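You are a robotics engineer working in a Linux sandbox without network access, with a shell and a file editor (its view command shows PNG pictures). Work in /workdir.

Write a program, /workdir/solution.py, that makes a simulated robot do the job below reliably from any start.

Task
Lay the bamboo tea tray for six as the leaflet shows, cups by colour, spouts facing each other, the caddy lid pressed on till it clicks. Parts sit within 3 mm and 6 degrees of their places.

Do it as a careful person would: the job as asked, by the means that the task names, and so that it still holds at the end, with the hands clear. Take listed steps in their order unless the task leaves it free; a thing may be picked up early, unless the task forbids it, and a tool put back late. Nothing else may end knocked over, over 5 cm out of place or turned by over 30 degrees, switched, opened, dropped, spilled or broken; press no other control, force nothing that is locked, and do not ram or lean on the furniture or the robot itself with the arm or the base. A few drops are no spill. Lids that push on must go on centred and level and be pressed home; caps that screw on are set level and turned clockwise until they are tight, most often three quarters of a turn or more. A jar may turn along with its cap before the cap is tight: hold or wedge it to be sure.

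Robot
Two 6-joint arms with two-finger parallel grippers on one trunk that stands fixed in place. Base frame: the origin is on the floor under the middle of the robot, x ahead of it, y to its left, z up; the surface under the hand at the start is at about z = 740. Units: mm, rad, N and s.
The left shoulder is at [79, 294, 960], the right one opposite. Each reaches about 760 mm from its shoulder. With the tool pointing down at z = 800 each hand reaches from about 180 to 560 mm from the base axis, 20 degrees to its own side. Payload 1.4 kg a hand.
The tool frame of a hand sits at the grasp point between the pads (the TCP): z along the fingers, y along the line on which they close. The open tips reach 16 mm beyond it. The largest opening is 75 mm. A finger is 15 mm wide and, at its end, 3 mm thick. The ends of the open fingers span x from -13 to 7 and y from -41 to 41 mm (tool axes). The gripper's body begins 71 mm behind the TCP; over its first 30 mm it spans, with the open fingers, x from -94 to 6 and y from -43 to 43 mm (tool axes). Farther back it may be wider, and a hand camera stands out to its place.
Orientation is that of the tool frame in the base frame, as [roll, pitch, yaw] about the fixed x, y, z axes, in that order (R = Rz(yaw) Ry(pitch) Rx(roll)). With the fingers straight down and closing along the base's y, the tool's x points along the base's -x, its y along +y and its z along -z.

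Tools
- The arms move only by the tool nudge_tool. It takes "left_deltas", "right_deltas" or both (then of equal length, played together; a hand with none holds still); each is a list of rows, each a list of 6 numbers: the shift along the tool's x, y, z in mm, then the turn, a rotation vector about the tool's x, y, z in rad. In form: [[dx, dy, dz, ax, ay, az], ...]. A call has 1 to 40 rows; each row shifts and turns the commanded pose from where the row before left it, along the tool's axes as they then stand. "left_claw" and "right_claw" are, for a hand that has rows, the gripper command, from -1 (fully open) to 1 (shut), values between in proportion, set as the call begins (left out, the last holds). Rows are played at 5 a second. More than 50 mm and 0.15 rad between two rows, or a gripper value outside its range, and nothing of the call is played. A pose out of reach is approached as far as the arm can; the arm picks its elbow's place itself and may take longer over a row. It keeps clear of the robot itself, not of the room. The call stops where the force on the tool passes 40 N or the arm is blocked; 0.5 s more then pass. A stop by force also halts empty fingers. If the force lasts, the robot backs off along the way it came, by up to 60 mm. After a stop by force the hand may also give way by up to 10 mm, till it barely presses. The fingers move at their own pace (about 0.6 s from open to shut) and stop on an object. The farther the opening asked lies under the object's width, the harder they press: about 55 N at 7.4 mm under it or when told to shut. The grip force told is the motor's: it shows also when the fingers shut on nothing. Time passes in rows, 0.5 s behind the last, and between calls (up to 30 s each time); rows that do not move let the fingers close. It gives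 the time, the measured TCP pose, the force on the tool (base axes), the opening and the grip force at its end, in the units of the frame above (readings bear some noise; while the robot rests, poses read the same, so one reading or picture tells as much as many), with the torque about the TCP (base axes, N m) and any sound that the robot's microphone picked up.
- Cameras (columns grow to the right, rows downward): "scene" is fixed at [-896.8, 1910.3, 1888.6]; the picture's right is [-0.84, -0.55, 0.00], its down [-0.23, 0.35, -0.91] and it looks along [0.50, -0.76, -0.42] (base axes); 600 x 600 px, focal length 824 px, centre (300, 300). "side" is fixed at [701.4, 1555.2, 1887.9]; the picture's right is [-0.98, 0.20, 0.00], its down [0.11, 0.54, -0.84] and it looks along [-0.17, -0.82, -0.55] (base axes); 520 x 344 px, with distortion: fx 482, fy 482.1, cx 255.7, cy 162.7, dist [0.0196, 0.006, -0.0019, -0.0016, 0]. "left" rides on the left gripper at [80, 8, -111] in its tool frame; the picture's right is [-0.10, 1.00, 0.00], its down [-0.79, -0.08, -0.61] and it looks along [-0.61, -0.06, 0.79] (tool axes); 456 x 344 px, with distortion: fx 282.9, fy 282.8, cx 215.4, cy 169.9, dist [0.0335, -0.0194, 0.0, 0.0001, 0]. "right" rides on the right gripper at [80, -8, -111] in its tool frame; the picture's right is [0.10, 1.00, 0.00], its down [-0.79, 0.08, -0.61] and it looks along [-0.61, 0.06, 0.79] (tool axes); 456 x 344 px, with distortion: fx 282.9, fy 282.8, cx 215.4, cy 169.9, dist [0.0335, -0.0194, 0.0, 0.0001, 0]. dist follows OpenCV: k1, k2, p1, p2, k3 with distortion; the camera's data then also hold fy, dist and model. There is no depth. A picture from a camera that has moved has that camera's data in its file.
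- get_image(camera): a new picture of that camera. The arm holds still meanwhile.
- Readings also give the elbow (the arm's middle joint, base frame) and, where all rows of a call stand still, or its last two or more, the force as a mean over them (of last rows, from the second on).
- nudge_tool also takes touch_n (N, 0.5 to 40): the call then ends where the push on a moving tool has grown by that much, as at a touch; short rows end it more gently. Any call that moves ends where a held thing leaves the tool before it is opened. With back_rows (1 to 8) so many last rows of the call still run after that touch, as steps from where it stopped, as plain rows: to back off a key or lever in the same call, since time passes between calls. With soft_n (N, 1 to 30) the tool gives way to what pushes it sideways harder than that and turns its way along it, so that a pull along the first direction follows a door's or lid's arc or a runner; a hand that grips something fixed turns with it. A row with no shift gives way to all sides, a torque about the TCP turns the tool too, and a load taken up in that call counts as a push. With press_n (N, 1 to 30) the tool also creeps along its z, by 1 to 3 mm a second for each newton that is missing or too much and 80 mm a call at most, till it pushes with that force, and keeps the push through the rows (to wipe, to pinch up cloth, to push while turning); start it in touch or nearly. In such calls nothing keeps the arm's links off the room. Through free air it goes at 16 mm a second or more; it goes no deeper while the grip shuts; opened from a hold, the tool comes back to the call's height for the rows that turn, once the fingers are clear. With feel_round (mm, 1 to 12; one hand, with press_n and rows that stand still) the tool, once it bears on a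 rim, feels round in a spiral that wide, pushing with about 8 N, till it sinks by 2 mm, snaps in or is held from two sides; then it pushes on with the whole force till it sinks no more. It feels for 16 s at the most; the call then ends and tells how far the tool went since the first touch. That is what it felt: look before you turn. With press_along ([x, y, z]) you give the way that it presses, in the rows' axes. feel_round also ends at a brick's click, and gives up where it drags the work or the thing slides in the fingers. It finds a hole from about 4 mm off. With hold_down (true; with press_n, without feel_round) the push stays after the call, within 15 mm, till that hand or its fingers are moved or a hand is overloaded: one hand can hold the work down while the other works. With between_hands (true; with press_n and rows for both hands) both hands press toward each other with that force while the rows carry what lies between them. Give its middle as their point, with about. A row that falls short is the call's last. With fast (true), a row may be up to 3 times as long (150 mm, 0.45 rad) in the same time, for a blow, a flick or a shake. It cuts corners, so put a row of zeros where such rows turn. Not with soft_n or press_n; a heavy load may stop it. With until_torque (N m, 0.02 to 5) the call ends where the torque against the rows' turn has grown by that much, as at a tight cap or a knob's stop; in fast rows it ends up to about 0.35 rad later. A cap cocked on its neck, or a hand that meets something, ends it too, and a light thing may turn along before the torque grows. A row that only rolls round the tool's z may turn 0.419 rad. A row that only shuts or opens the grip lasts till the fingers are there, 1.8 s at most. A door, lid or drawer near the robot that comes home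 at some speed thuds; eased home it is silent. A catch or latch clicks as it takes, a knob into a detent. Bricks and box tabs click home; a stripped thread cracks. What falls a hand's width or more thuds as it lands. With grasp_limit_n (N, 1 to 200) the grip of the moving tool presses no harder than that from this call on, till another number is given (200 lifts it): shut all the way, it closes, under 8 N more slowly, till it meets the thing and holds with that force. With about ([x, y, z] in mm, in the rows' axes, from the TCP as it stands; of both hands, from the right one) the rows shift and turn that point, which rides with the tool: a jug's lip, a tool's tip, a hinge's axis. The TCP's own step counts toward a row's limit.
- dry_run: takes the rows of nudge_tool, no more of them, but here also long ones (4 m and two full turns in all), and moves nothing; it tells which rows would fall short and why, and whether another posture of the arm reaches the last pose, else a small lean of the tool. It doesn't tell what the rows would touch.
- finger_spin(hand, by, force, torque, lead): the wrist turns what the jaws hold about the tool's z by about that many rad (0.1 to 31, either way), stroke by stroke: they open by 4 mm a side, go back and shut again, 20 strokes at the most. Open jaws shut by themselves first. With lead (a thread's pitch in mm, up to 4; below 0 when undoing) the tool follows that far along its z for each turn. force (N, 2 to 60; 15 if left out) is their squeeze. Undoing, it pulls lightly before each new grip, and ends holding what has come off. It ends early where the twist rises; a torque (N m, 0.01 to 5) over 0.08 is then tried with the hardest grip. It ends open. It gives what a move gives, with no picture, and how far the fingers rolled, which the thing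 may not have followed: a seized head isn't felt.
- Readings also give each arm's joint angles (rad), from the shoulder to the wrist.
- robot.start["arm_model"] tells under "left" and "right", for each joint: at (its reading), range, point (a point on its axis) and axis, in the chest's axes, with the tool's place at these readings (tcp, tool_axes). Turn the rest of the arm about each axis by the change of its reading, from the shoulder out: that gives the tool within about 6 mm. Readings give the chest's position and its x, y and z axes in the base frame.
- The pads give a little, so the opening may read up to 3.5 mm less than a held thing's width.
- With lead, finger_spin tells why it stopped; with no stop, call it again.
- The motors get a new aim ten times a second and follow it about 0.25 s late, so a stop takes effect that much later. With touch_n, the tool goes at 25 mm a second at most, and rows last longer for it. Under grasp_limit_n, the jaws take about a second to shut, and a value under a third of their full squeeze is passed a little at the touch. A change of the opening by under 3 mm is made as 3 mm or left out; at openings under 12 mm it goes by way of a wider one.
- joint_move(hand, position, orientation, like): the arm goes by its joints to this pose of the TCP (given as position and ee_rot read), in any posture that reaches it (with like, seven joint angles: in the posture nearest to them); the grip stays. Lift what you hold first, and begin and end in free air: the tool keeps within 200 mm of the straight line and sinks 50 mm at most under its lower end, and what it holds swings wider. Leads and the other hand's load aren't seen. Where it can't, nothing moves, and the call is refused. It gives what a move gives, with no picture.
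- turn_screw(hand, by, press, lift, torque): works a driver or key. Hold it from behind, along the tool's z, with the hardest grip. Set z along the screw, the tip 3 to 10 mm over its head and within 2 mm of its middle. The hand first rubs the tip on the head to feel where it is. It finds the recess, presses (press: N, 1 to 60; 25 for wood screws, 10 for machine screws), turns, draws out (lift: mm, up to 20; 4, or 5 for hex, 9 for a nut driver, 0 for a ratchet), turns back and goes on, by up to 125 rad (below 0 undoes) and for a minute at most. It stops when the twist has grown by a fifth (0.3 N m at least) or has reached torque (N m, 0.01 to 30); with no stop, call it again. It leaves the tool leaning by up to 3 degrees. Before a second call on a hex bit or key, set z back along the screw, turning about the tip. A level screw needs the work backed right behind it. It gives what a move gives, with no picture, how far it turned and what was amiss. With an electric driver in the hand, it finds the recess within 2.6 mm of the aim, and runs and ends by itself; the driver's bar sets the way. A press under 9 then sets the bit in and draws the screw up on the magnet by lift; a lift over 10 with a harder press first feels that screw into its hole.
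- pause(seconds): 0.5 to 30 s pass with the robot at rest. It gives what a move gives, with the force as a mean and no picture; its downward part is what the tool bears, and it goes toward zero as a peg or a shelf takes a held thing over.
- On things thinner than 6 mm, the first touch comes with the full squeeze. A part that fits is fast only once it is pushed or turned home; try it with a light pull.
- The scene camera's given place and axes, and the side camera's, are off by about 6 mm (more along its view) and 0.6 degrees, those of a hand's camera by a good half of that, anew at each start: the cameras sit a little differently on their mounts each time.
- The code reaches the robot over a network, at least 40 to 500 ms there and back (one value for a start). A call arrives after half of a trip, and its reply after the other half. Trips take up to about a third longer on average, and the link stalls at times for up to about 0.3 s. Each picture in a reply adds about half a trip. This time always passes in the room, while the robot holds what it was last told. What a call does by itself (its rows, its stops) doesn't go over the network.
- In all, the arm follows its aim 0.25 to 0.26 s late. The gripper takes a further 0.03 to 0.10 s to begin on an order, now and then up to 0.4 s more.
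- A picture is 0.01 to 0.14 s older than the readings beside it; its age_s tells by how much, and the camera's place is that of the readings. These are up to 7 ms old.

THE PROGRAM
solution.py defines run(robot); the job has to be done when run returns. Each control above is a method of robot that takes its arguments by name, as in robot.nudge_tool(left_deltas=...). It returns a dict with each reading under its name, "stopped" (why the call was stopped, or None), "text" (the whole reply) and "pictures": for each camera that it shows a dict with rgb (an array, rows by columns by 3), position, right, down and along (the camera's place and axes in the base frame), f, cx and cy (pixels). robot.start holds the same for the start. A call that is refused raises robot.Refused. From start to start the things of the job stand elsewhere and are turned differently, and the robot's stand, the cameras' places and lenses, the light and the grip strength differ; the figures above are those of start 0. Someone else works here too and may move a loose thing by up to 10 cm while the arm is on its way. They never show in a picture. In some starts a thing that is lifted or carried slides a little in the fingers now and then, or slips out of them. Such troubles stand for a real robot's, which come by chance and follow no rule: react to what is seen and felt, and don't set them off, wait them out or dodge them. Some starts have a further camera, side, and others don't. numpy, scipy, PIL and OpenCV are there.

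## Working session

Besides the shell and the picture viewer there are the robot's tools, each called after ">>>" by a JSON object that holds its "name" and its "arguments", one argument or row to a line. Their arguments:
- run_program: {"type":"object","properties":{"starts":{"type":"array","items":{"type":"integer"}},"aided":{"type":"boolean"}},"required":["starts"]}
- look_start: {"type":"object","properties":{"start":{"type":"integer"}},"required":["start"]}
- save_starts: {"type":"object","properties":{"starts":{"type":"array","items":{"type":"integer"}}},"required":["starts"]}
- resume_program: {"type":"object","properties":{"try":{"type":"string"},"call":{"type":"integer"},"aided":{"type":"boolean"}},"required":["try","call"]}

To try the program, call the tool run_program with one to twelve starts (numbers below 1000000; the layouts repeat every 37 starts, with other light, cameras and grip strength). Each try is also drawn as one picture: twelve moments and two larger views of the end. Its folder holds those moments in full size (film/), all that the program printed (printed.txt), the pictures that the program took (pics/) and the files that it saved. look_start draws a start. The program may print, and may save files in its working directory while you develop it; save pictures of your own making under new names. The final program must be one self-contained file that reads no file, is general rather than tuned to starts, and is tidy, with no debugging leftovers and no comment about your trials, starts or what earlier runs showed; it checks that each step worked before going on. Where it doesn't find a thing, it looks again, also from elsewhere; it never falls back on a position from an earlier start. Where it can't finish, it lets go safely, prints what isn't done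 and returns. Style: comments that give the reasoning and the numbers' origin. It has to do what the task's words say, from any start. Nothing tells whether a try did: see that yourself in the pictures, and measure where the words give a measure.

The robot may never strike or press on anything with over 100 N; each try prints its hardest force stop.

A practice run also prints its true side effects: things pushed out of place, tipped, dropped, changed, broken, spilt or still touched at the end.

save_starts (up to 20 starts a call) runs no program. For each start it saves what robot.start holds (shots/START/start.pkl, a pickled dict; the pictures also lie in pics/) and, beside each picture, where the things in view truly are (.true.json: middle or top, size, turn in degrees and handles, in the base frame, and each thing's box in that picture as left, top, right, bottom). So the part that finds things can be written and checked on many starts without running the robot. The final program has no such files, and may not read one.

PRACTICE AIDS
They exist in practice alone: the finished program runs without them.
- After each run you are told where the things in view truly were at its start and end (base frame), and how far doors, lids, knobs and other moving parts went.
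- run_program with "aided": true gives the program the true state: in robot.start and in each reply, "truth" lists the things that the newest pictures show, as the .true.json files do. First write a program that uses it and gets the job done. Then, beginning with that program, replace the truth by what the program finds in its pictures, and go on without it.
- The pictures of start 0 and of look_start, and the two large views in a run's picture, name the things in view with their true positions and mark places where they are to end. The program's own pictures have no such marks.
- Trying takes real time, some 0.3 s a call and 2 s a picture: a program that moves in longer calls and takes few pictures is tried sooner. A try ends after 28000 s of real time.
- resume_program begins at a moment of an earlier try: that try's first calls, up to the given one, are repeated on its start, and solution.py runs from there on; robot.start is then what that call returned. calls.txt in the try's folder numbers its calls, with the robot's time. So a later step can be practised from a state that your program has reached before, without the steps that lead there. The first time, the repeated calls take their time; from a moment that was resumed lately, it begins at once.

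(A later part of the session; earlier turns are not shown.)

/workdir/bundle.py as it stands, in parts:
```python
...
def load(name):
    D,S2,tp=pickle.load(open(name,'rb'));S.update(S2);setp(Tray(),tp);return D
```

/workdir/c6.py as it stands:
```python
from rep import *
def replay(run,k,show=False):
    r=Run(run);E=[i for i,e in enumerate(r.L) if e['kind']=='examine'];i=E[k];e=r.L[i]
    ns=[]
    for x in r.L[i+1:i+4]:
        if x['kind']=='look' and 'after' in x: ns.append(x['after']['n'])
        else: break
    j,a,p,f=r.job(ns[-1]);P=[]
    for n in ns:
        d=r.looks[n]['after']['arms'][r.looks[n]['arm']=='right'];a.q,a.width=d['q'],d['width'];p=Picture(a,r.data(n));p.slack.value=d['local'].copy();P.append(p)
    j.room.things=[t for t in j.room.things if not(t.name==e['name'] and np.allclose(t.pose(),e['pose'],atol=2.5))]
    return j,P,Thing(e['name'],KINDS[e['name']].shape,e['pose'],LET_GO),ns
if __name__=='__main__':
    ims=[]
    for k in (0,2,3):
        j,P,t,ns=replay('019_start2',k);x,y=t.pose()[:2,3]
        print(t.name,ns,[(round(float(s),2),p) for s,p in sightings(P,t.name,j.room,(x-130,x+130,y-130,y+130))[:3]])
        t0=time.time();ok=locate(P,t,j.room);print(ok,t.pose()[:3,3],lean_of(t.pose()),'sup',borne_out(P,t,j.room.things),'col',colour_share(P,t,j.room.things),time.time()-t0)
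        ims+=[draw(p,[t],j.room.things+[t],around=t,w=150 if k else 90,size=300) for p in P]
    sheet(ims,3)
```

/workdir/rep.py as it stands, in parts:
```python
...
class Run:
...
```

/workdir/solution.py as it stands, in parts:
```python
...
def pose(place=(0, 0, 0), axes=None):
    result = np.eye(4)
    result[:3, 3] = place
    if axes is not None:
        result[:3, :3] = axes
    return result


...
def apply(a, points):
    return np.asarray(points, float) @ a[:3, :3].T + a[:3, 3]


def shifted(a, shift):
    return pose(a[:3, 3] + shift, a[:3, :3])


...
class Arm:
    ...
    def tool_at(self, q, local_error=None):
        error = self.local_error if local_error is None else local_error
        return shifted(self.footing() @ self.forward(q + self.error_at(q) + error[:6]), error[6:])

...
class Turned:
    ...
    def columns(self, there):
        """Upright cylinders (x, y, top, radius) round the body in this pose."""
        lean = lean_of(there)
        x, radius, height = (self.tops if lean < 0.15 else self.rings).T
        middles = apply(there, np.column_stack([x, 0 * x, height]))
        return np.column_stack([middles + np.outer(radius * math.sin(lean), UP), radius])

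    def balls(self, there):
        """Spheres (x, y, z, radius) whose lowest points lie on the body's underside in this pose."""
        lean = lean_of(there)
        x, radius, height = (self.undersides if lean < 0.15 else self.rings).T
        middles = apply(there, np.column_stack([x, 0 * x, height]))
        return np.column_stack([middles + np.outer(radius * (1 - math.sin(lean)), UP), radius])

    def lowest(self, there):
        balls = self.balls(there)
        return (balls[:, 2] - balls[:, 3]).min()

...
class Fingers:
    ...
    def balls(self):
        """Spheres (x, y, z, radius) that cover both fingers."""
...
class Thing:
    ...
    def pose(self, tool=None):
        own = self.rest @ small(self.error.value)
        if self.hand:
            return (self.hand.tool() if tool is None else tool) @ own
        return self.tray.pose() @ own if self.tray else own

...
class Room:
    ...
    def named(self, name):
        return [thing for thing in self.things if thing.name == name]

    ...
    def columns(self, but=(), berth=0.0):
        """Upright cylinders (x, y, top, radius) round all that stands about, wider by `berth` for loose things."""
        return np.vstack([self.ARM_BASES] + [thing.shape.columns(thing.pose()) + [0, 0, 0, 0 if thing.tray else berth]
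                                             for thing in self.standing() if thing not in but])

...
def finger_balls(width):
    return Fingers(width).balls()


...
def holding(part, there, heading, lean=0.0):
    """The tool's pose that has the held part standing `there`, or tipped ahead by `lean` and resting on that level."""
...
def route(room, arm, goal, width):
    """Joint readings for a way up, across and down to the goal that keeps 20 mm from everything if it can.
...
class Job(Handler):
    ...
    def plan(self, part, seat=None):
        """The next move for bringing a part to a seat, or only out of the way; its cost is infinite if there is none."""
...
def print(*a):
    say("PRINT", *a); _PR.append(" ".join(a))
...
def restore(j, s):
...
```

```bash
cd /workdir; cat g7.py; cat devdrv.py; cat snap.py; cat build.sh
```

```text
from c6 import *
import sys
run=sys.argv[1];r=Run(run);E=[e for e in r.L if e['kind']=='examine'];ims=[]
for k in (map(int,sys.argv[2:]) if sys.argv[2:] else range(len(E))):
    try: j,P,t,ns=replay(run,k)
    except Exception as e: print(k,'no pictures');continue
    b=t.pose()[:3,3];t0=time.time();ok=locate(P,t,j.room);S=j.room.things
    print(k,t.name,ns,b.round(),'-> ev %.2f'%ok,apply(t.pose(),t.shape.middle).round(),'lean %.0f'%np.degrees(lean_of(t.pose())),'sup %.2f'%borne_out(P,t,S),[len(p.outline(t,S)[0]) for p in P],'%.1fs'%(time.time()-t0))
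    if ok>0.5 and len(ims)<18: ims+=[draw(p,[t],S+[t],around=t,w=0,size=200) for p in (P*3)[:3]]
if ims: sheet(ims,6)


# ---- development driver (not part of the final program) ----
import pickle, traceback, time as _time
np.set_printoptions(precision=1, suppress=True, linewidth=200)
_LOG = []; _T = {"t": 0.0, "n": 0, "cap": 2100}; _OUT = []; _PR = []
class _Cap(BaseException): pass
def say(*a):
    _OUT.append("%6.1f #%d " % (_T["t"], _T["n"]) + " ".join(str(x) for x in a))
def _flush():
    open("dev.txt", "w").write("\n".join(_OUT) + "\n"); pickle.dump(_LOG, open("log.pkl", "wb"))
_print = print
def print(*a):
    say("PRINT", *a); _PR.append(" ".join(a))
class _Rob:
    def __init__(s, r):
        s._r = r; s.start = dict(r.start); s.Refused = r.Refused
        if "left" not in s.start.get("pictures", {}) or "right" not in s.start["pictures"]:
            s.start["pictures"] = {h: dict(position=apply(pose(s.start[h + "_position"], rpy(*s.start[h + "_ee_rot"])), [80.5, y, z])) for h, y, z in (("left", 7.8, -111.6), ("right", -7.9, -110))}
    def __getattr__(s, k):
        def f(**kw):
            if _T["t"] > _T["cap"]: raise _Cap()
            r = getattr(s._r, k)(**kw); _T["n"] += 1; _T["t"] = r.get("time_s", _T["t"])
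            extra = [l for l in r["text"].split("\n") if ":" not in l or l.startswith(("sound", "heard"))]
            if k == "pause": say("  PAUSE")
            if r["stopped"] or (extra and k != "get_image"): say("  REPLY", r["stopped"], extra)
            return r
        return f
def snap(j):
    T = j.room.things if j.room else []
    ix = lambda t: T.index(t) if t in T else None
    return dict(n=_T["n"], t=_T["t"],
        arms=[dict(q=a.q, goal=a.goal, command=a.command, trail=a.trail, width=a.width, local=a.local_error.copy(), mount=a.mount_error.value.copy(), joint=a.joint_error.value.copy(), colour=a.table_colour, holds=ix(a.holds)) for a in j.arms],
        things=[(t.name, t.rest, t.error.value.copy(), t.error.spread, t.hand and t.hand.name, bool(t.tray), t.false_alarms, t.doubted) for t in T],
        room={k: v for k, v in vars(j.room).items() if k not in ("tray", "things", "mishaps")} if j.room else None,
        clicked=j.clicked, seats=[ix(s.part) for s in j.seats])
def restore(j, s):
    arms = {a.name: a for a in j.arms}; T = []
    for name, rest, val, spread, hand, tray, fa, *d in s["things"]:
        t = Thing(name, Tray() if name == "tray" else HOLDER if name == "holder" else KINDS[name].shape, rest, spread, arms.get(hand), T[0] if tray else None)
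        t.error.value = val.copy(); t.false_alarms = fa; t.doubted = bool(d and d[0]); T.append(t)
    j.room = Room(T[0]); j.room.things = T; vars(j.room).update(s["room"]); j.seats = leaflet_seats(T[0])
    for a, d in zip(j.arms, s["arms"]):
        a.q, a.width, a.local_error, a.table_colour = d["q"], d["width"], np.r_[d["local"], 0, 0, 0][:9], d["colour"]
        a.goal, a.command, a.trail = d["goal"], d["command"], d.get("trail", d["goal"])
        a.mount_error.value, a.joint_error.value = d["mount"], d["joint"]; a.holds = None if d["holds"] is None else T[d["holds"]]
    for seat, i in zip(j.seats, s["seats"]): seat.part = None if i is None else T[i]
    j.clicked = s.get("clicked", False)
def _wrap(cls, name, before=None, after=None):
    old = getattr(cls, name)
    def f(self, *a, **k):
        c = before(self, *a, **k) if before else None
        r = old(self, *a, **k)
        if after: after(self, r, c, *a, **k)
        return r
    setattr(cls, name, f)
def _lb(j, arm, focus=None, **k):
    e = dict(kind="look", arm=arm.name, focus=j.room.things.index(focus) if focus else None, before=snap(j)); _LOG.append(e)
    return e, arm.tool(), focus and focus.pose(), arm.holds and inverse(arm.tool()) @ arm.holds.pose()
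def _la(j, pic, c, arm, focus=None, **k):
    e, tool, f0, h0 = c; e["after"] = snap(j); S = j.room.things; pic.number = _T["n"]
    txt = "  look tool%s" % (arm.tool() - tool)[:3, 3]
    if focus: txt += " focus%s sup %d/%d" % ((focus.pose() - f0)[:3, 3], *support([pic], focus, S))
    if arm.holds:
        h = inverse(arm.tool()) @ arm.holds.pose()
        txt += " held%s%s sup %d/%d" % ((h - h0)[:3, 3], np.degrees(turn_of(h[:3, :3] @ h0[:3, :3].T)), *support([pic], arm.holds, S))
        if _T.get("seat"):
            o = arm.holds.pose(); g = _T["seat"].pose(); d = (o - g)[:3, 3] @ rot([0, 0, arm.q[0]])
            txt += " | over seat(rad,tan,z)%s lean %.1f" % (d - _T["seat"].depth * UP, np.degrees(lean_of(o)))
    say(txt, "tray %d/%d" % support([pic], S[0], S), [t.name for t in S if t.doubted] or "")
_wrap(Watcher, "look", _lb, _la)
def _pa(j, m, c, p, seat=None):
    _T["seat"] = seat if m.spot is None else None
    say("PLAN", p.name, p.pose()[:3, 3], "held" if p.hand else "", m.arm and m.arm.name, "cost %.1f" % m.cost, "" if m.grasp is None else "tilt %.2f" % tilt_of(m.grasp), "" if m.spot is None else "via %s lean %.2f" % (m.spot[:3, 3], m.lean), "RIGHTING" if m.heading is None else "")
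_wrap(Job, "plan", None, _pa)
def _fb(j, seat):
    _LOG.append(dict(kind="fill", seat=j.seats.index(seat), before=snap(j))); _flush()
_wrap(Job, "serve", _fb)
_wrap(Arm, "grip", None, lambda a, r, c, w, **k: say("  grip", round(w), "->", a.width, "force", a.force))
def _ca(a, r, c, goals, **k):
    e = (apply(a.tool(), a.foot()) - apply(a.aim(), a.foot())) @ rot([0, 0, a.q[0]])
    say("  move", len(goals), "sh %.2f" % a.q[1], _T.get("kind", ""), "err", e, "turn %.0f" % (1000 * np.linalg.norm(turn_of(a.tool()[:3, :3] @ a.aim()[:3, :3].T))))
_wrap(Arm, "follow", None, _ca)
def _sa(j, r, c, part, move, seat):
    o = inverse(seat.pose()) @ part.pose()
    say("SITS", part.name, not part.doubted, o[:3, 3], "nominal %.1f" % flat_distance(part.pose(), seat.nominal()), "lean %.1f" % np.degrees(lean_of(o)), "yaw %.1f" % np.degrees(yaw_of(o)) if part.shape.tubes else "", "hops", _T.get("hops"), "dips", _T.get("dips"))
_wrap(Handler, "insert", lambda j, *a: _T.update(dips=0, hops=0), _sa)
_wrap(Handler, "line_up", lambda j, arm, seat, h, aim: (_T.update(dips=_T.get("dips", 0) + 1), say("  line up", aim, "q", 100 * arm.q)))
_wrap(Arm, "hop", lambda a, *r: _T.update(hops=_T.get("hops", 0) + 1, kind="hop"))
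_wrap(Arm, "step", lambda a, *r: _T.update(kind="step"))
_wrap(Arm, "steer", lambda a, *r, **k: _T.update(kind="steer"))
_wrap(Handler, "lower", None, lambda j, r, c, *a: say("  lower %.1f" % r))
_wrap(Arm, "push", None, lambda a, r, c, p, f: say("  push", f, a.force))
_wrap(Handler, "press", None, lambda j, r, c, *a: say("PRESS", r))
_wrap(Watcher, "survey", None, lambda j, r, c: say("SURVEY", r, j.room and (j.missing(), j.room.tray.pose()[:2, 3], round(np.degrees(yaw_of(j.room.tray.pose()))))))
def _eb(j, p, *a):
    _LOG.append(dict(kind="examine", name=p.name, pose=p.pose(), before=snap(j))); return p.pose()
_wrap(Watcher, "examine", _eb, lambda j, r, c, p, *a: say("EXAMINED", p.name, r, c[:3, 3], "->", p.pose()[:3, 3], "lean %.0f" % np.degrees(lean_of(p.pose()))))
_wrap(Watcher, "relocate_tray", lambda j: j.room.tray.pose(), lambda j, r, c: say("TRAY", (j.room.tray.pose() - c)[:3, 3], "%.1f" % np.degrees(yaw_of(inverse(c) @ j.room.tray.pose()))))
_wrap(Watcher, "search", lambda j, *w: say("SEARCH", *w), lambda j, r, c, *w: say("SEARCHED", r, j.missing()))
def run(robot):
    j = Job(_Rob(robot))
    try:
        DEV(j)
    except (Exception, _Cap):
        say(traceback.format_exc()); _print(traceback.format_exc()[-400:])
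    _LOG.append(dict(kind="end", before=snap(j)))
    _flush(); _print("t=%.0f" % _T["t"], "troubles", len(_PR) - 1, _PR[-1:] )
def DEV(j): j.do()
import base64,zlib
SNAP=pickle.loads(zlib.decompress(base64.b64decode(b'eJzFWnk81Fv/H0SIsoRsYZK1RMsky5xvWSOyFSWFMQzNGDFaRcluIowlUt2UJZEWlMucCVFR2cutKynRZs++/Gao+zz3PqWel5/Xc/5wXnPO+3zmfN7z/pzP53u+TiyIT1FATbfjNCUqmyfNbDEblY1CM0ICHc4yWzJ1gZM3yYfmQFOaBhygUUU9fUleR9T24cjeeDWSL5Hi7uTt7XSERuXb543HkT19KN6+OAotjkblnEbSqAs9XWYgcTRTVDBNj82ZFkqzoimZsplyBdMIvFROF8oRLzxrCburJi08bGaWg8qmQzM3NzeZYrbpP6YoCs05XE/dAIw/8HpdB1AHDKmekXS46MSNdU3tU2DT3mGkPa8PKKbxf5TzyoSF1psz1BUaAI25jLrAjexEpBF4CHysTRAW//sWRJlGOQbO8HNW1oHDe/YmPHlcAuWq9w6UsaGQR2Nbe70i+oAmWYo9MjUTJll+zmOYfTW6EEcmkZw8Xb5jd4HpgpBpyyeOTg0a7GrshmiRawkJ+RHAR//97c5Xd0HmKo1ShQIvZFdc0jDWLAzUBNlmPZ3sBgnreEbSucNh0I2tzuHqhxDdVe9V8O/vwuSXipl+3iFQXuzsEjLTnp7EDj5etigENWvrmdkpJ8XbyX02/3ex0+GlgjpQEy+0z4BaAp+/MN5BnpoCjqDRwS6kD4SN3/JKlc2CW/QYk+i9X/3nPOTuQiEw5WJ1d0YunEQy7rs088x8jfHsm/31NvP1JLKvJ2UWp8Yq/pAVPo5iLNOpRAyxIcDqQl9K+7EvIFtzkbXHkf3gcdVR3PM1eKhS6jewX0Ebzlj1ILt/1+qSGauHJe170MRAByAmdvtx+zpX4Ki36qA1xyd62tiOq6s+qQIBjvSR1Ks0gAsJSmkZPA+X3anXUlPdBuwuu4ge5DGC6lETlu0d4qCvOrU/5hYGDouDwIbTTQCsbj6zqL4WKhYSTqX1tMDfSLwlJ7sx4G0smzgumTyzOy4cmUj29f7O9jiYH4SZIbT+XyFEEPteAPHhPH5DcnrOIVvb45AZlwlkoosPzdyXGeUErh/zSd/ogSdqVYDq5OcNfvX9ALejslBo/WvgeEArIPH0EDCTkK61ptZArk7ru5cNRqZFQpD8sb3t14KK1uIrQLxjbWPx+n7gv6eUu03gDYDX7RprPw4CG+PfytYn1sAco8Goo4Zf7aFnC7Y/HLCuq0orYIrkIe8K325w/k0/eQdHOmx9qeKZuukkciHWqWiU0AXyK7ZJY0+WA5epbTLsIrWwqnd47LDMfoZ81OVWx901UELSVKs8pQBWBacW9T/pgkmtV4pQieG/FGwE5R97nBatsnMouAIo5hRyV2P6gXVj9hph8TdgR/+bzXc7BsHGkysonQk1sKtNLWWr8VeP1Y0QA2o1sz0maPw4tHI5NoZtatSBhaLPSY8XA1Cgsm2qYQ0WLEHzeomf2QUw8ZFuELEFhjjtP/+0H8UmsN1YGfxqCuowdKUPpzyE53rtrgivqpuWGUHzxy7g068rGnZxIZu2FpzjV+mHX9QePJHdJMiQCX4ZK3bFEX6Ot2psbN4JDQmEshg7oxl74MfhJN9I7nxxUgdaPCs8BrgQWFxVzV33eDsMsbH1tv2QB3ucRkyjFpyB/Oq0BP+BG6C8Kl75nNoukGe10yvpthNEEm+7nAutoQPT9IiHWhqwyXO96WhILexpqKgXUi4BfG8v3X8v9ifAMDwHHyN74faD44mFBLeZfRl+P47MmFFS6XER4S05h/ifmokSgqWpqC+eykUhuHu6TedEJeoCCiuxzSbIwfugtaZ3CwjYrJU+NdUNCLh+P3b+T3RL5+psvaOHEMru5DTmOPQz31tcz8SFtU70FChKgNYB9H2y/m6G+DXOQG0lCcAuHLCWt+sjdmuq0QTLjnvhoLipTOivCfKHv6Vflch6VZ86sFrJL0x/Igus228SJCmPAAraZ1dzfz22R9pm//KTCfTuyU6K1y2zn1ib+c5h8K1PZiWFs3fBeFZvnZkz8ld/bGmu0eujlGlr5uGmqHAKs7jgYp1B+O8dbP8i85tT3/X1hMM/yPgnzvAHZH3DYeZIZmbGmwHMXkV4E5G71xsjD1t2orErxdBAc78jH/fdFbBBhlSCCZeF+TK0hD0uNdjZrc2QFAR+tZ8mM+wrmZw+lJ+VJ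Q+z+ze9YpYbnhdkBGQnz4Bcn5V21wJ5Yf9DJzOP5ceQffrCF5njMDe1ei0LRyVN5OuZKEBstfyJnfY+DD+X547DXDxA67z/tkt4BfCsgzrEEqbW2AOBvfJzFWaUYGGmjVMDmPKLQlPePQfAsqf7iskluNUurPJ1kgz0SgeL5XNH6C4dRs4neRbC/06Y66ZbPRj19yimxBH+6u8sD/5oeef834RJyJmNRdem/Dh7Vjgq64h/SgsHYVfkN+g7rIHla4dL7FN8kd/f71D+mBYOjx5qvcTCFfbqpGwWQgGuGp3zpBgfRlz7rZun3NcAEU2jdTlT4/TzkY49LBZvxxwfi0bPlUWkXqCCmFgAj1tJyV0Jeg4nNriIDZy6BRxXv328MvEy1jCPbBmu9gX7UJ+vWOKu0f+MxXqBUfYKptcPBEK5znr5wwZOj7qrGRrgeaJq4B3ZQKSR+8DRMC9/wKmWys3CZV2/6Ru4UA3wlqJd/wReiBj3wUjJcg14WrO8d3n5alhUTWphsRj7JLIsdsVcWRTs22R2+1gq9KMePNi7sRlmLfERFCJkQAfOUDe+u73YNv8HhybDFkPXqB1pFot7fhLX88ci+4o7AaLj3UBiIlM47PIFQOh5yzWowwFaxEcLk7QPIMLj7heY45A/LJbMwp0gC22LUFMHcTq5Y2pau5DMzYorhH0n6QKW+g3xQB1u/tOgm8Xi+3v+B/TmzOKwjXBcUEIlJNebW2SXPgEbElZLOzxNBUW8bjniWjLAQ6urNVRFDmbU4z5NtAj/l6nmv2GRutDd09XX5ye5pvhixuVBpvfttfcfYNEEsOdwZhJuLQKVWlFvzmmTkKuYQ4Nv5QhQbyinkoXr6UqT3LgBA5hrP5/RoiDdqbfK6VoIUGtYfadUCgMd9iVeYLHZQ+oYIC2fK5uLDF6FcmrXgMEIRdVzoAwEniMabbKzBF/o6LiheBTUYcM8vTU0iK26uqHgUlwVfR7ZXOTs7etDkP15xom+Zrt6lMlA/jkr1VozHCieNG17adVHj3e4g8WFByA3VBjKNWY4qFXrpMLCXdkkv0XxoyRYtWafUG0eETn4lnZ2Y0If1uTDqpK9nZLwbMyrcRajp4yX7xOY81lJS2ku29DGgGpL7vOnPC0DV6OLJhCJELBEU2eTehsnMF+iVsD7YSE8ZUDnOSb++zxGOZUH5+TickSW6D47n2tfcA2z/Ffwzqisl1gBr65D04Ikl0FLN+FShdhAhL8yP3ZUYgVIw6aPsHCJqSMmEXQe0KNiMqkycJixGHXhLI/kMmBa9Kh5J4MHjqJFpkvLe9Zgc8OcS8ukxVzccl8eAb7lU+IaDXSYVXJ8X0Z/FtgTM1V7zXgVVBjd2qU72UxPvGatW036Yz4VynOI4E7By+J8vWbls0nBq8WH6f9KjdMvqq+Fgv6Iy+cX2/yOVRPd+Xz3AQoSYf+CwByHe7O0fVi4P14fHkzM14cFIVyLAAOPbBAOy6subqO3fjBrWpqvD7qvVdJYfGJ1NksYy82VT7fee8pBvZ+heZ5JzlKTZ2DCaZ/mS6t0IF+QV3Xfv4+u8+XexIYeEZg8VP+o7sqbeeRz9ixUdxw9lsqsF1Mi677sr4kF++yFl+FzZWHo581mEVpkxLuos41YEwtjt20YZ+HGbI3e2tpJwT4Lz0jVoxTG7uSM7Rz7ZcFbdPlm3gEpEHLi1LTKze2OPcfMmcXZV/9nm0dVcjsTfX8uykDr3dJhrENzp8nk4fZgCJSW4Hpy5EDZ5bG1ymLHEFv1xH7mOPhwRAfNwtWX71rd5/4QCy7svvekxA3Zu2Sha3muHHS2PWJo+lsRfdly6TEWncWXHpu9m3OQs0niRrO3vwPHZEebdb9UguNN/U+G4+Jh4/6p3aFaa+CDnIwrU6VC4IysQgx31tA8HpoeDmwo1GxEDrzGaLIcH5fccR7jYAxwG1wmtK/pgM4mk4m6zgAkqGE4M3aPMRQv98KxcLwVv4mIvlWAFV1TSVKrAhiWkZ+U3HN1YPulzwdVmxXA7/2kchZOZwdVIH3O+VxoXCaiKO4Z7Gyz8slf6guS/NEPiWwh0H6Hm1OqEw9oXRsnRcyYoOdKqW+5JTMyn6clLwXv5EWm/DT9vLHruKszyjwu95y8W6qRBkjX3TI6fC1AlymPap1JADKO2DQWa6TBOrvYUl0mbmTf/jJuM2WYlDJ0mFpki6RiFx8zjbGAdl2f7+TayQOZ1Xwdk0xCRYxIUvg5B3pk504LrMJDWLUnRDAYXQb4Kp5avP0YD/4ce9KjH/COnvNU2Z9baZBOwUlE84fdntf04+aNx3v+NNIzPvVGDjP9T9bermlRh4dll843FmKkgZ2yTKxr9EFk9A/2peZ1eKAq1RPFwrG9j1+Y0sQOSHmCliu0D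zMcb4s6SOtKQ5K+WRM9lx1qN1lOl0dJF9UwxDlH+uBnm9dha26C1UssL7tcrAHqoi/lkr7EQYwM5Osef0OnR8DxQRd54LLd11gVLJnH8t0D85NId4wupV9iRfqtiw9dt58CZCAtoDCoAMXCh1Y8LCYiSgA74rH9FHwnYTONI5px8A7sVIQ9DvLdBlVuyKvf/caoJQogJ/VVjFSUIoiRRqafg0aEnTgC50zksVgfC0/DONj2myDn+heFAKNUp/SyOBFMqndaviLKAulRi40+1RyAHeMu1ZjTP591JrcP662Q508ehG5obGGEmHbA/myTicM97SAyemKbiiEermcQxHWxWOSZ5mLV4z3tMDs4+ziViSsuPCZ7NmAldDR2CtcOt0FOQYXPfgRHmBy7ZXjRRntgXU16x9LviaD9T46bWMyRzmW2Bcnb1jTD0x3ZdAPGF7hB3rfJzygJCBofV0/fOYJ1iEgYq3/aRz8aiCkL5ZeYD12GmaIIC6lcPjgnopM3LW76LYyzxr+/yPT7zotMPTYULYQJYCk66SeKXhM1TmAp8AVA1y+INoY4w7gU24eTWNpCcWo22hNReLlmfCzKGBSJDk7nrgNCZQEGdmiQMuGtP6x4lMElokwIaJ+kuzSlyYfZoqHWpcBRFi4s+YLh3Cv99GwlXg31GqD4qOPxlcfNMPmKX/M+3iCoSxDUHHIcxF6u6FwWzTdObxPCXir4sHIeb5monNPPorPKGbF7Ecp6Xj8t0hReq4QHmzA9QctUdoHM60mOS0IDEMHC98IflfAwjb8WNcLE5dVadT/CT2JxdjWxhcyn0DcugudLlXdBndzzV3cbsUGdAyEhE6wbO+myl/0mc+XyvoO8qGBWPvjkLpdRvqgCvuzKjxTLTICNuZ/8qHARyPBUElV+3YY9SFpWmdn87n9W5Yt5f9TMGu8Ga0a0tj/WTv3rpt32fu9JI5GDyNdx+A33bV7vgET+gSybH7D09SZedq4sOk8ctaCO58FYi3sBG1sewQ9GJzePPYuFA319uxRkJ+n3k8sWBdp/xKIqlHlWJrXM5xnLNVNNzSrJqvfRWgtefoagJdBwzJwB30+ZJJGDG8FyrYjWEIofcuZ2FS1avxGeeR3Pdjb4KoznWKf6CN0FrZcTby2VckDqD03xRifcA0dOfCxYebMbXmzwv8wVfRjkcHNejxIImyOZvrSzCeM3G4CQ0sMm2+IaYF5Yb9XLmwqvv1phIfzEGGaWnHY5vSkERgzdyVA9GfNL4Y1C/tl/I+9bP/PuKOsfF3de7hQc4Sf5Kr0oLCBuqhsK2n9g6Kb7wfu8Xl9iEH+Qp4FVaHmjixjn2K+WTfMDla2ap6uZOHovqQ3NrwNROs4d5xJtEEz18pEgPX+wU87gLfGqJlRKOJjCunS+2GFttnad+hzZvOxxdUVhRDwUUfjC7zR6A+gTl5+s08RDiRx1A2tZKeD1bEOQc8sVOnJCaCjHznWe8tXMYTl9zTQrl9JLK6pNG2uB4mlxM0f8AWC1SLHkyO9d4MyDjzfbafoME9eGal1MNGjKLvPiY3LZjzzlz942pMvajfofZnQg2F8fXdQFPm8MTssfOQ1s+Oyp9Y21EBF/FBHdt3qOXM6++j/b/78yqZze7m4ECm1GoHjqAm8ymUQ7zkzpVuwolEc9K6//wv9k6C1AneArny4HqAs88cwqYnqphx3TCHMOpaX3dY6Id6X8Y67g69xCIt7JlYif/aRRgkv1n7d0g/pmj0Yj9kL4d34Cka/j4Bvu7/M6jB/9TtPdLx7bvtSFOKI7bj/ehRZO5fTBO1GmX6YzWTEVMRUw/3vD+6r9H4L5oUA=')))
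_T["n"]=SNAP["n"]
def DEV(j):
    restore(j,SNAP); L,R=j.arms; part=R.holds
    L.glide(tool_pose([400,140,900],-1.35,0.75))
    def pic(): j.robot.get_image(camera="left")
    pic()
    m=j.plan(part,j.seats[5]); goal=shifted(holding(part,m.spot,m.heading,m.lean),APPROACH*UP)
    way=route(j.room,R,goal,R.width)
    for k in range(0,len(way),2):
        R.follow(way[k:k+2]); pic()
#!/bin/bash
# build.sh [extra.py]: development build; build.sh final: the plain program
cd /workdir
if [ "$1" = final ]; then cat src/*.py > solution.py; else cat src/*.py devdrv.py $1 > solution.py; fi
python3 -m py_compile solution.py && wc -l solution.py
```

```bash
cd /workdir; cat > t1.py <<'E'
import importlib.util, numpy as np, pickle
from c6 import *
import solution as S
r=Run('031_start42')
class R0:
    start=pickle.load(open('shots/0/start.pkl','rb')); Refused=Exception
j=S.Job(R0()); S.restore(j,S.SNAP); L,R=j.arms; part=R.holds
m=j.plan(part,j.seats[5]); goal=S.shifted(S.holding(part,m.spot,m.heading,m.lean),S.APPROACH*S.UP)
way=S.route(j.room,R,goal,R.width)
np.set_printoptions(precision=2,suppress=True,linewidth=200)
pit=j.room.named('pitcher')[0]; st=j.room.named('strainer')[0]
cols=np.vstack([pit.shape.columns(pit.pose()),st.shape.columns(st.pose())]); print(cols[:3], st.pose()[:3,3])
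q0=R.goal
for q in way:
    t=R.tool_at(q); b=part.shape.balls(part.pose(t))
    fb=np.vstack([S.finger_balls(round(R.width)),S.HAND_BALLS]); fb[:,:3]=S.apply(t,fb[:,:3])
    def gap(balls):
        x,y,z,rad=balls.T
        ap=np.hypot(x[:,None]-cols[:,0],y[:,None]-cols[:,1])-rad[:,None]-cols[:,3]
        return np.maximum(ap,(z-rad)[:,None]-cols[:,2]).min()
    print(q-q0,t[:3,3].round(),'held %.0f hand %.0f'%(gap(b),gap(fb)),'low %.0f'%part.shape.lowest(part.pose(t)));q0=q
E
python3 t1.py; sed -n 268,274p runs/031_start42/calls.txt | cut -c1-200
```

```text
[[ 458.02 -135.57  814.31   27.1 ]
 [ 457.94 -162.82  807.63    2.72]
 [ 457.92 -172.03  808.37    2.78]] [ 459.14 -134.82  805.1 ]
[-0.    0.   -0.01  0.01 -0.   -0.  ] [ 552. -213.  817.] held 60 hand 47 low 792
[-0.    0.   -0.01  0.01 -0.   -0.  ] [ 552. -213.  820.] held 60 hand 47 low 795
[-0.    0.   -0.01  0.01 -0.   -0.  ] [ 552. -213.  823.] held 60 hand 50 low 798
[-0.    0.   -0.01  0.01 -0.   -0.  ] [ 552. -213.  825.] held 60 hand 52 low 800
[ 0.   -0.03  0.03 -0.01  0.02  0.  ] [ 549. -208.  829.] held 56 hand 52 low 804
[ 0.   -0.06  0.08 -0.03  0.06  0.01] [ 543. -197.  841.] held 45 hand 46 low 813
[ 0.01 -0.1   0.13 -0.04  0.09  0.01] [ 532. -180.  858.] held 28 hand 35 low 827
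[ 0.01 -0.12  0.16 -0.06  0.11  0.02] [ 515. -160.  878.] held 26 hand 37 low 842
[ 0.01 -0.11  0.16 -0.07  0.11  0.02] [ 496. -141.  893.] held 30 hand 51 low 853
[ 0.01 -0.09  0.16 -0.08  0.11  0.02] [ 477. -123.  902.] held 36 hand 60 low 859
[ 0.01 -0.08  0.16 -0.1   0.11  0.02] [ 457. -107.  905.] held 36 hand 64 low 860
[ 0.01 -0.06  0.16 -0.12  0.11  0.02] [436. -93. 904.] held 33 hand 63 low 856
[ 0.01 -0.04  0.16 -0.13  0.11  0.02] [415. -80. 898.] held 26 hand 59 low 849
[ 0.01 -0.03  0.16 -0.15  0.11  0.02] [392. -70. 890.] held 29 hand 48 low 841
[ 0.01 -0.02  0.16 -0.16  0.11  0.02] [365. -63. 882.] held 57 hand 29 low 833
[ 0.01 -0.01  0.13 -0.13  0.09  0.01] [342. -60. 877.] held 82 hand 31 low 828
[ 0.   -0.01  0.08 -0.08  0.06  0.01] [326. -59. 875.] held 97 hand 45 low 826
[ 0.   -0.    0.03 -0.03  0.02  0.  ] [320. -59. 875.] held 104 hand 51 low 826
268 583.8 s nudge_tool
269 585.5 s nudge_tool
270 587.7 s nudge_tool
271 621.4 s nudge_tool
272 621.8 s get_image
273 623.3 s pause
274 623.7 s get_image
```

```bash
cd /workdir; cat c6.py | head -60; for s in runs/031_start*; do echo $s; grep -n "EXAMINED" $s/dev.txt | awk '{printf "%d:%s\n", NR-1, $0}' | grep -E "teapot (True|False)|pitcher|73[0-7]\.[0-9 ]*\] lean" | cut -c1-150; done
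```

```text
from rep import *
def replay(run,k,show=False):
    r=Run(run);E=[i for i,e in enumerate(r.L) if e['kind']=='examine'];i=E[k];e=r.L[i]
    ns=[]
    for x in r.L[i+1:i+4]:
        if x['kind']=='look' and 'after' in x: ns.append(x['after']['n'])
        else: break
    j,a,p,f=r.job(ns[-1]);P=[]
    for n in ns:
        d=r.looks[n]['after']['arms'][r.looks[n]['arm']=='right'];a.q,a.width=d['q'],d['width'];p=Picture(a,r.data(n));p.slack.value=d['local'].copy();P.append(p)
    j.room.things=[t for t in j.room.things if not(t.name==e['name'] and np.allclose(t.pose(),e['pose'],atol=2.5))]
    return j,P,Thing(e['name'],KINDS[e['name']].shape,e['pose'],LET_GO),ns
if __name__=='__main__':
    ims=[]
    for k in (0,2,3):
        j,P,t,ns=replay('019_start2',k);x,y=t.pose()[:2,3]
        print(t.name,ns,[(round(float(s),2),p) for s,p in sightings(P,t.name,j.room,(x-130,x+130,y-130,y+130))[:3]])
        t0=time.time();ok=locate(P,t,j.room);print(ok,t.pose()[:3,3],lean_of(t.pose()),'sup',borne_out(P,t,j.room.things),'col',colour_share(P,t,j.room.things),time.time()-t0)
        ims+=[draw(p,[t],j.room.things+[t],around=t,w=150 if k else 90,size=300) for p in P]
    sheet(ims,3)
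runs/031_start38
2:146: 304.4 #143 EXAMINED strainer True [ 301.8 -431.7  743.1] -> [ 302.3 -442.4  734.1] lean 1
3:147: 304.4 #143 EXAMINED strainer True [ 423.5 -317.4  740.2] -> [ 302.3 -442.4  734.1] lean 1
runs/031_start39
0:56: 163.9 #73 EXAMINED teapot True [537.8 184.8 740.9] -> [539.7 185.1 740. ] lean 0
1:57: 163.9 #73 EXAMINED teapot True [538.2 137.3 740.5] -> [539.7 185.1 740. ] lean 0
13:640:1043.8 #606 EXAMINED stand True [612.3 162.6 732.9] -> [612.3 162.3 733.2] lean 0
14:641:1043.8 #606 EXAMINED stand True [554.6 115.7 762.2] -> [612.3 162.3 733.2] lean 0
runs/031_start40
0:53: 152.1 #72 EXAMINED teapot True [470.3 394.5 740.4] -> [469.  395.5 740. ] lean 0
3:227: 405.2 #226 EXAMINED pitcher True [ 473.1 -263.7  740.6] -> [ 473. -264.  740.] lean 0
4:228: 405.2 #226 EXAMINED pitcher True [ 466.7 -197.   756.3] -> [ 473. -264.  740.] lean 0
runs/031_start42
0:56: 180.3 #75 EXAMINED teapot True [429.3 134.6 771.8] -> [429.7 134.8 771.4] lean 92
1:57: 180.3 #75 EXAMINED teapot True [460.1 113.4 740.6] -> [429.7 134.8 771.4] lean 92
3:119: 311.2 #131 EXAMINED teapot True [482.2  60.2 770.2] -> [455.3 116.4 770.1] lean 90
4:120: 311.2 #131 EXAMINED teapot True [318.7 -58.4 766.5] -> [455.3 116.4 770.1] lean 90
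5:151: 377.6 #156 EXAMINED pitcher True [ 438.  -260.2  769.6] -> [ 438.1 -260.3  769. ] lean 65
6:152: 377.6 #156 EXAMINED pitcher True [ 455.  -181.8  762.3] -> [ 438.1 -260.3  769. ] lean 65
11:326: 731.5 #325 EXAMINED pitcher True [ 451.7 -125.3  775.3] -> [ 450.5 -128.4  779.3] lean 44
12:327: 731.5 #325 EXAMINED pitcher True [ 458.7 -134.7  756.1] -> [ 450.5 -128.4  779.3] lean 44
20:426: 947.1 #413 EXAMINED pitcher False [401.5 -58.5 759.4] -> [404.4 -52.4 770.2] lean 18
21:442: 993.2 #427 EXAMINED pitcher True [ 458.  -134.4  755.8] -> [ 457.7 -134.   756.2] lean 0
22:443: 993.2 #427 EXAMINED pitcher True [389. -71. 762.] -> [ 457.7 -134.   756.2] lean 0
runs/031_start46
0:47: 149.6 #62 EXAMINED teapot True [406.1 366.4 740.2] -> [392.7 380.6 740. ] lean 0
3:219: 402.1 #207 EXAMINED pitcher True [ 466.6 -368.4  751.7] -> [ 466.9 -368.6  751.1] lean 39
4:220: 402.1 #207 EXAMINED pitcher True [ 470.8 -324.1  741.3] -> [ 466.9 -368.6  751.1] lean 39
5:334: 574.3 #312 EXAMINED pitcher True [508.9 -34.6 756.2] -> [508.9 -34.6 756.2] lean 0
8:617:1046.7 #553 EXAMINED caddy lid True [ 478.2 -358.   749. ] -> [ 477.2 -359.3  734.6] lean 6
runs/031_start53
0:52: 174.9 #67 EXAMINED teapot True [413.1 152.  770.5] -> [412.9 152.  770.9] lean 91
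1:53: 174.9 #67 EXAMINED teapot True [389.3  76.9 762. ] -> [412.9 152.  770.9] lean 91
2:72: 213.6 #82 EXAMINED teapot True [413.3 152.  770.2] -> [413.5 151.2 769.9] lean 90
3:94: 253.7 #100 EXAMINED teapot True [414.2 151.5 770.9] -> [412.6 149.7 769.5] lean 91
4:138: 335.3 #140 EXAMINED teapot True [411.9 -80.9 766.2] -> [404.1 -68.6 762. ] lean 0
6:278: 570.9 #262 EXAMINED pitcher True [ 556.3 -282.9  740.1] -> [ 556.  -283.1  740. ] lean 0
7:279: 570.9 #262 EXAMINED pitcher True [ 564.5 -214.2  740.1] -> [ 556.  -283.1  740. ] lean 0
```

```bash
cd /workdir; cp -r src src_ctx13; cat src/30_shapes.py | sed -n 1,110p; cat src/10_geometry.py | sed -n 1,118p
```

```text
# ---------------------------------------------------------------------------
# Shapes. Each tells which of its edges an eye can see (points and directions,
# in its own frame) and which points it hides from that eye.
# ---------------------------------------------------------------------------

def strokes(corners, spacing):
    """Points and directions along a polyline."""
    points, directions = [], []
    for a, b in zip(corners, corners[1:]):
        length = np.linalg.norm(b - a)
        count = max(1, round(length / spacing))
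        points.append(a + (np.arange(count)[:, None] + 0.5) / count * (b - a))
        directions.append(np.tile((b - a) / length, (count, 1)))
    return np.vstack(points), np.vstack(directions)


class Turned:
    """A body of revolution, with tubes for a spout or a handle.

    The profile lists (radius, height) from the middle of the bottom, up the
    outside and down the inside. `marks` are its corners that show as lines
    even against the body itself. A tube lists (x, height, radius)."""

    signed = False

    def __init__(self, profile, marks=(), tubes=()):
        self.profile, self.marks = np.array(profile, float), list(marks)
        self.tubes = [np.array(tube, float) for tube in tubes]
        step = np.diff(self.profile, axis=0)
        self.normals = step[:, ::-1] * [1, -1] / np.linalg.norm(step, axis=1)[:, None]
        self.radius, self.height = self.profile.max(0)
        self.extent = max([self.radius] + [(abs(t[:, 0]) + t[:, 2]).max() for t in self.tubes])
        self.middle = UP * self.height / 2
        self.ball = math.hypot(self.extent, self.height / 2)
        beads = [strokes(tube, 4.0)[0] for tube in self.tubes]
        self.beads = np.vstack(beads) if beads else np.zeros((0, 3))
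        # For keeping clear: rings (x, radius, height) that make up the top, the underside and the whole outside.
        r, z = self.profile.T
        wider = r[:, None] < r
        self.tops = np.array([(0, r[i], z[i]) for i in range(len(r)) if not (wider[i] & (z >= z[i] - 1)).any()]
                             + [(x, radius, height + radius) for x, height, radius in self.beads[::2]])
        self.undersides = np.array([(0, r[i], z[i]) for i in range(len(r)) if not (wider[i] & (z <= z[i])).any()]
                                   + [(x, radius, height - radius) for x, height, radius in self.beads[::2]])
        self.outside = self.profile[1:z.argmax() + 1]
        self.rings = np.array([(0, *ring) for ring in np.vstack([self.outside, strokes(self.outside, 12.0)[0]])]
                              + [(x, radius, height) for x, height, radius in self.beads[::2]])

    @functools.cache
    def plain(self):
        """The body without its tubes."""
        return Turned(self.profile, self.marks)

    def columns(self, there):
        """Upright cylinders (x, y, top, radius) round the body in this pose."""
        lean = lean_of(there)
        x, radius, height = (self.tops if lean < 0.15 else self.rings).T
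        middles = apply(there, np.column_stack([x, 0 * x, height]))
        return np.column_stack([middles + np.outer(radius * math.sin(lean), UP), radius])

    def balls(self, there):
        """Spheres (x, y, z, radius) whose lowest points lie on the body's underside in this pose."""
        lean = lean_of(there)
        x, radius, height = (self.undersides if lean < 0.15 else self.rings).T
        middles = apply(there, np.column_stack([x, 0 * x, height]))
        return np.column_stack([middles + np.outer(radius * (1 - math.sin(lean)), UP), radius])

    def lowest(self, there):
        balls = self.balls(there)
        return (balls[:, 2] - balls[:, 3]).min()

    def crossings(self, points, eye):
        """Where the lines from points (0) to the eye (1) cross the body; nan where they don't."""
        way = eye - points
        r0, z0 = self.profile[:-1].T
        dr, dz = np.diff(self.profile, axis=0).T
        dz = np.where(np.abs(dz) < 0.02, 0.02, dz)  # a flat face is taken as a very blunt cone
        there = r0 + (points[:, 2:] - z0) * dr / dz
        growth = way[:, 2:] * dr / dz
        a = (way[:, :2] ** 2).sum(1)[:, None] - growth ** 2
        b = (way[:, :2] * points[:, :2]).sum(1)[:, None] - there * growth
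        c = (points[:, :2] ** 2).sum(1)[:, None] - there ** 2
        with np.errstate(invalid="ignore", divide="ignore"):
            root = np.sqrt(b * b - a * c)
            roots = np.stack([(root - b) / a, (-root - b) / a])
            share = (points[:, 2:] + roots * way[:, 2:] - z0) / dz
            return np.hstack(np.where((share >= 0) & (share <= 1), roots, np.nan))

    def hides(self, points, eye):
        hidden = (np.abs(self.crossings(points, eye) - 0.5) < 0.5).any(1)
        if self.tubes:
            way = eye - points
            way /= np.linalg.norm(way, axis=1)[:, None]
            to_bead = self.beads[:, [0, 0, 1]] * [1, 0, 1] - points[:, None]
            along = np.maximum((to_bead * way[:, None]).sum(2), 0)
            hidden |= ((to_bead ** 2).sum(2) - along ** 2 < (0.9 * self.beads[:, 2]) ** 2).any(1)
        return hidden

    def edges(self, eye, spacing):
        (r, z), (nr, nz) = self.profile.T, self.normals.T
        out, bearing = max(math.hypot(eye[0], eye[1]), 1e-6), math.atan2(eye[1], eye[0])
        lift = nz * (eye[2] - z[:-1]) - nr * r[:-1]  # a face is seen where nr * out * cos + lift > 0
        points, directions, outward, marked = [], [], [], []
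        for i in range(1, len(r) - 1):
            ring = circle(max(10, int(2 * math.pi * r[i] / spacing)))
            seen = np.outer(ring[:, :2] @ eye[:2], nr[i - 1:i + 1]) + lift[i - 1:i + 1] > 0
            ring = ring[seen.any(1) if i in self.marks else seen[:, 0] != seen[:, 1]]
            normal = self.normals[i - 1] + self.normals[i]
            normal /= np.linalg.norm(normal)
            points.append(ring * r[i] + UP * z[i])
            directions.append(ring[:, [1, 0, 2]] * [-1, 1, 0])
import contextlib
import functools
import itertools
import math
from collections import namedtuple

import cv2
import numpy as np

# ---------------------------------------------------------------------------
# Geometry. Poses are 4x4 matrices in the base frame; units are mm and rad.
# ---------------------------------------------------------------------------

TABLE = 740.0
UP = np.array([0.0, 0.0, 1.0])


def rot(vector):
    return cv2.Rodrigues(np.asarray(vector, float))[0]


def turn_of(matrix):
    """Rotation vector of a rotation matrix (exact for small turns too)."""
    sine = 0.5 * np.array([matrix[2, 1] - matrix[1, 2], matrix[0, 2] - matrix[2, 0],
                           matrix[1, 0] - matrix[0, 1]])
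    size = np.linalg.norm(sine)
    angle = math.atan2(size, 0.5 * (np.trace(matrix) - 1))
    if angle > 3.0:
        return cv2.Rodrigues(np.ascontiguousarray(matrix))[0].ravel()
    return sine * (angle / size if size > 1e-12 else 1.0)


def rpy(roll, pitch, yaw):
    return rot([0, 0, yaw]) @ rot([0, pitch, 0]) @ rot([roll, 0, 0])


def pose(place=(0, 0, 0), axes=None):
    result = np.eye(4)
    result[:3, 3] = place
    if axes is not None:
        result[:3, :3] = axes
    return result


def upright(place, yaw=0.0):
    return pose(place, rot([0, 0, yaw]))


def inverse(a):
    return pose(-a[:3, 3] @ a[:3, :3], a[:3, :3].T)


def apply(a, points):
    return np.asarray(points, float) @ a[:3, :3].T + a[:3, 3]


def shifted(a, shift):
    return pose(a[:3, 3] + shift, a[:3, :3])


def about(point, turn):
    """A turn about a point."""
    return pose(point, rot(turn)) @ pose(-np.asarray(point))


def blend(a, b, share):
    turn = turn_of(a[:3, :3].T @ b[:3, :3])
    return pose(a[:3, 3] + share * (b[:3, 3] - a[:3, 3]), a[:3, :3] @ rot(share * turn))


def yaw_of(a):
    return math.atan2(a[1, 0], a[0, 0])


def lean_of(a):
    return math.acos(max(-1.0, min(1.0, a[2, 2])))


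def wrap(angle):
    return (angle + math.pi) % (2 * math.pi) - math.pi


def flat_distance(a, b):
    return math.hypot(a[0, 3] - b[0, 3], a[1, 3] - b[1, 3])


def tool_pose(place, heading, tilt):
    """Fingers down, the camera looking along `heading`, tips tilted forward by `tilt`."""
    return pose(place, rpy(0, -tilt, heading) @ np.diag([-1.0, 1.0, -1.0]))


def heading_of(tool):
    return math.atan2(-tool[0, 1], tool[1, 1])


def tilt_of(tool):
    heading = heading_of(tool)
    return math.atan2(tool[0, 2] * math.cos(heading) + tool[1, 2] * math.sin(heading), -tool[2, 2])


def circle(count):
    angles = np.arange(count) * 2 * math.pi / count
    return np.stack([np.cos(angles), np.sin(angles), 0 * angles], 1)


class Unknown:
    """A vector that is estimated from pictures, with its prior mean and spread."""

    def __init__(self, spread):
        self.spread = np.array(spread, float)
        self.value = np.zeros(len(spread))
        self.mean = np.zeros(len(spread))


class Trouble(Exception):
    """A step did not go as planned; the caller looks again and retries."""
```

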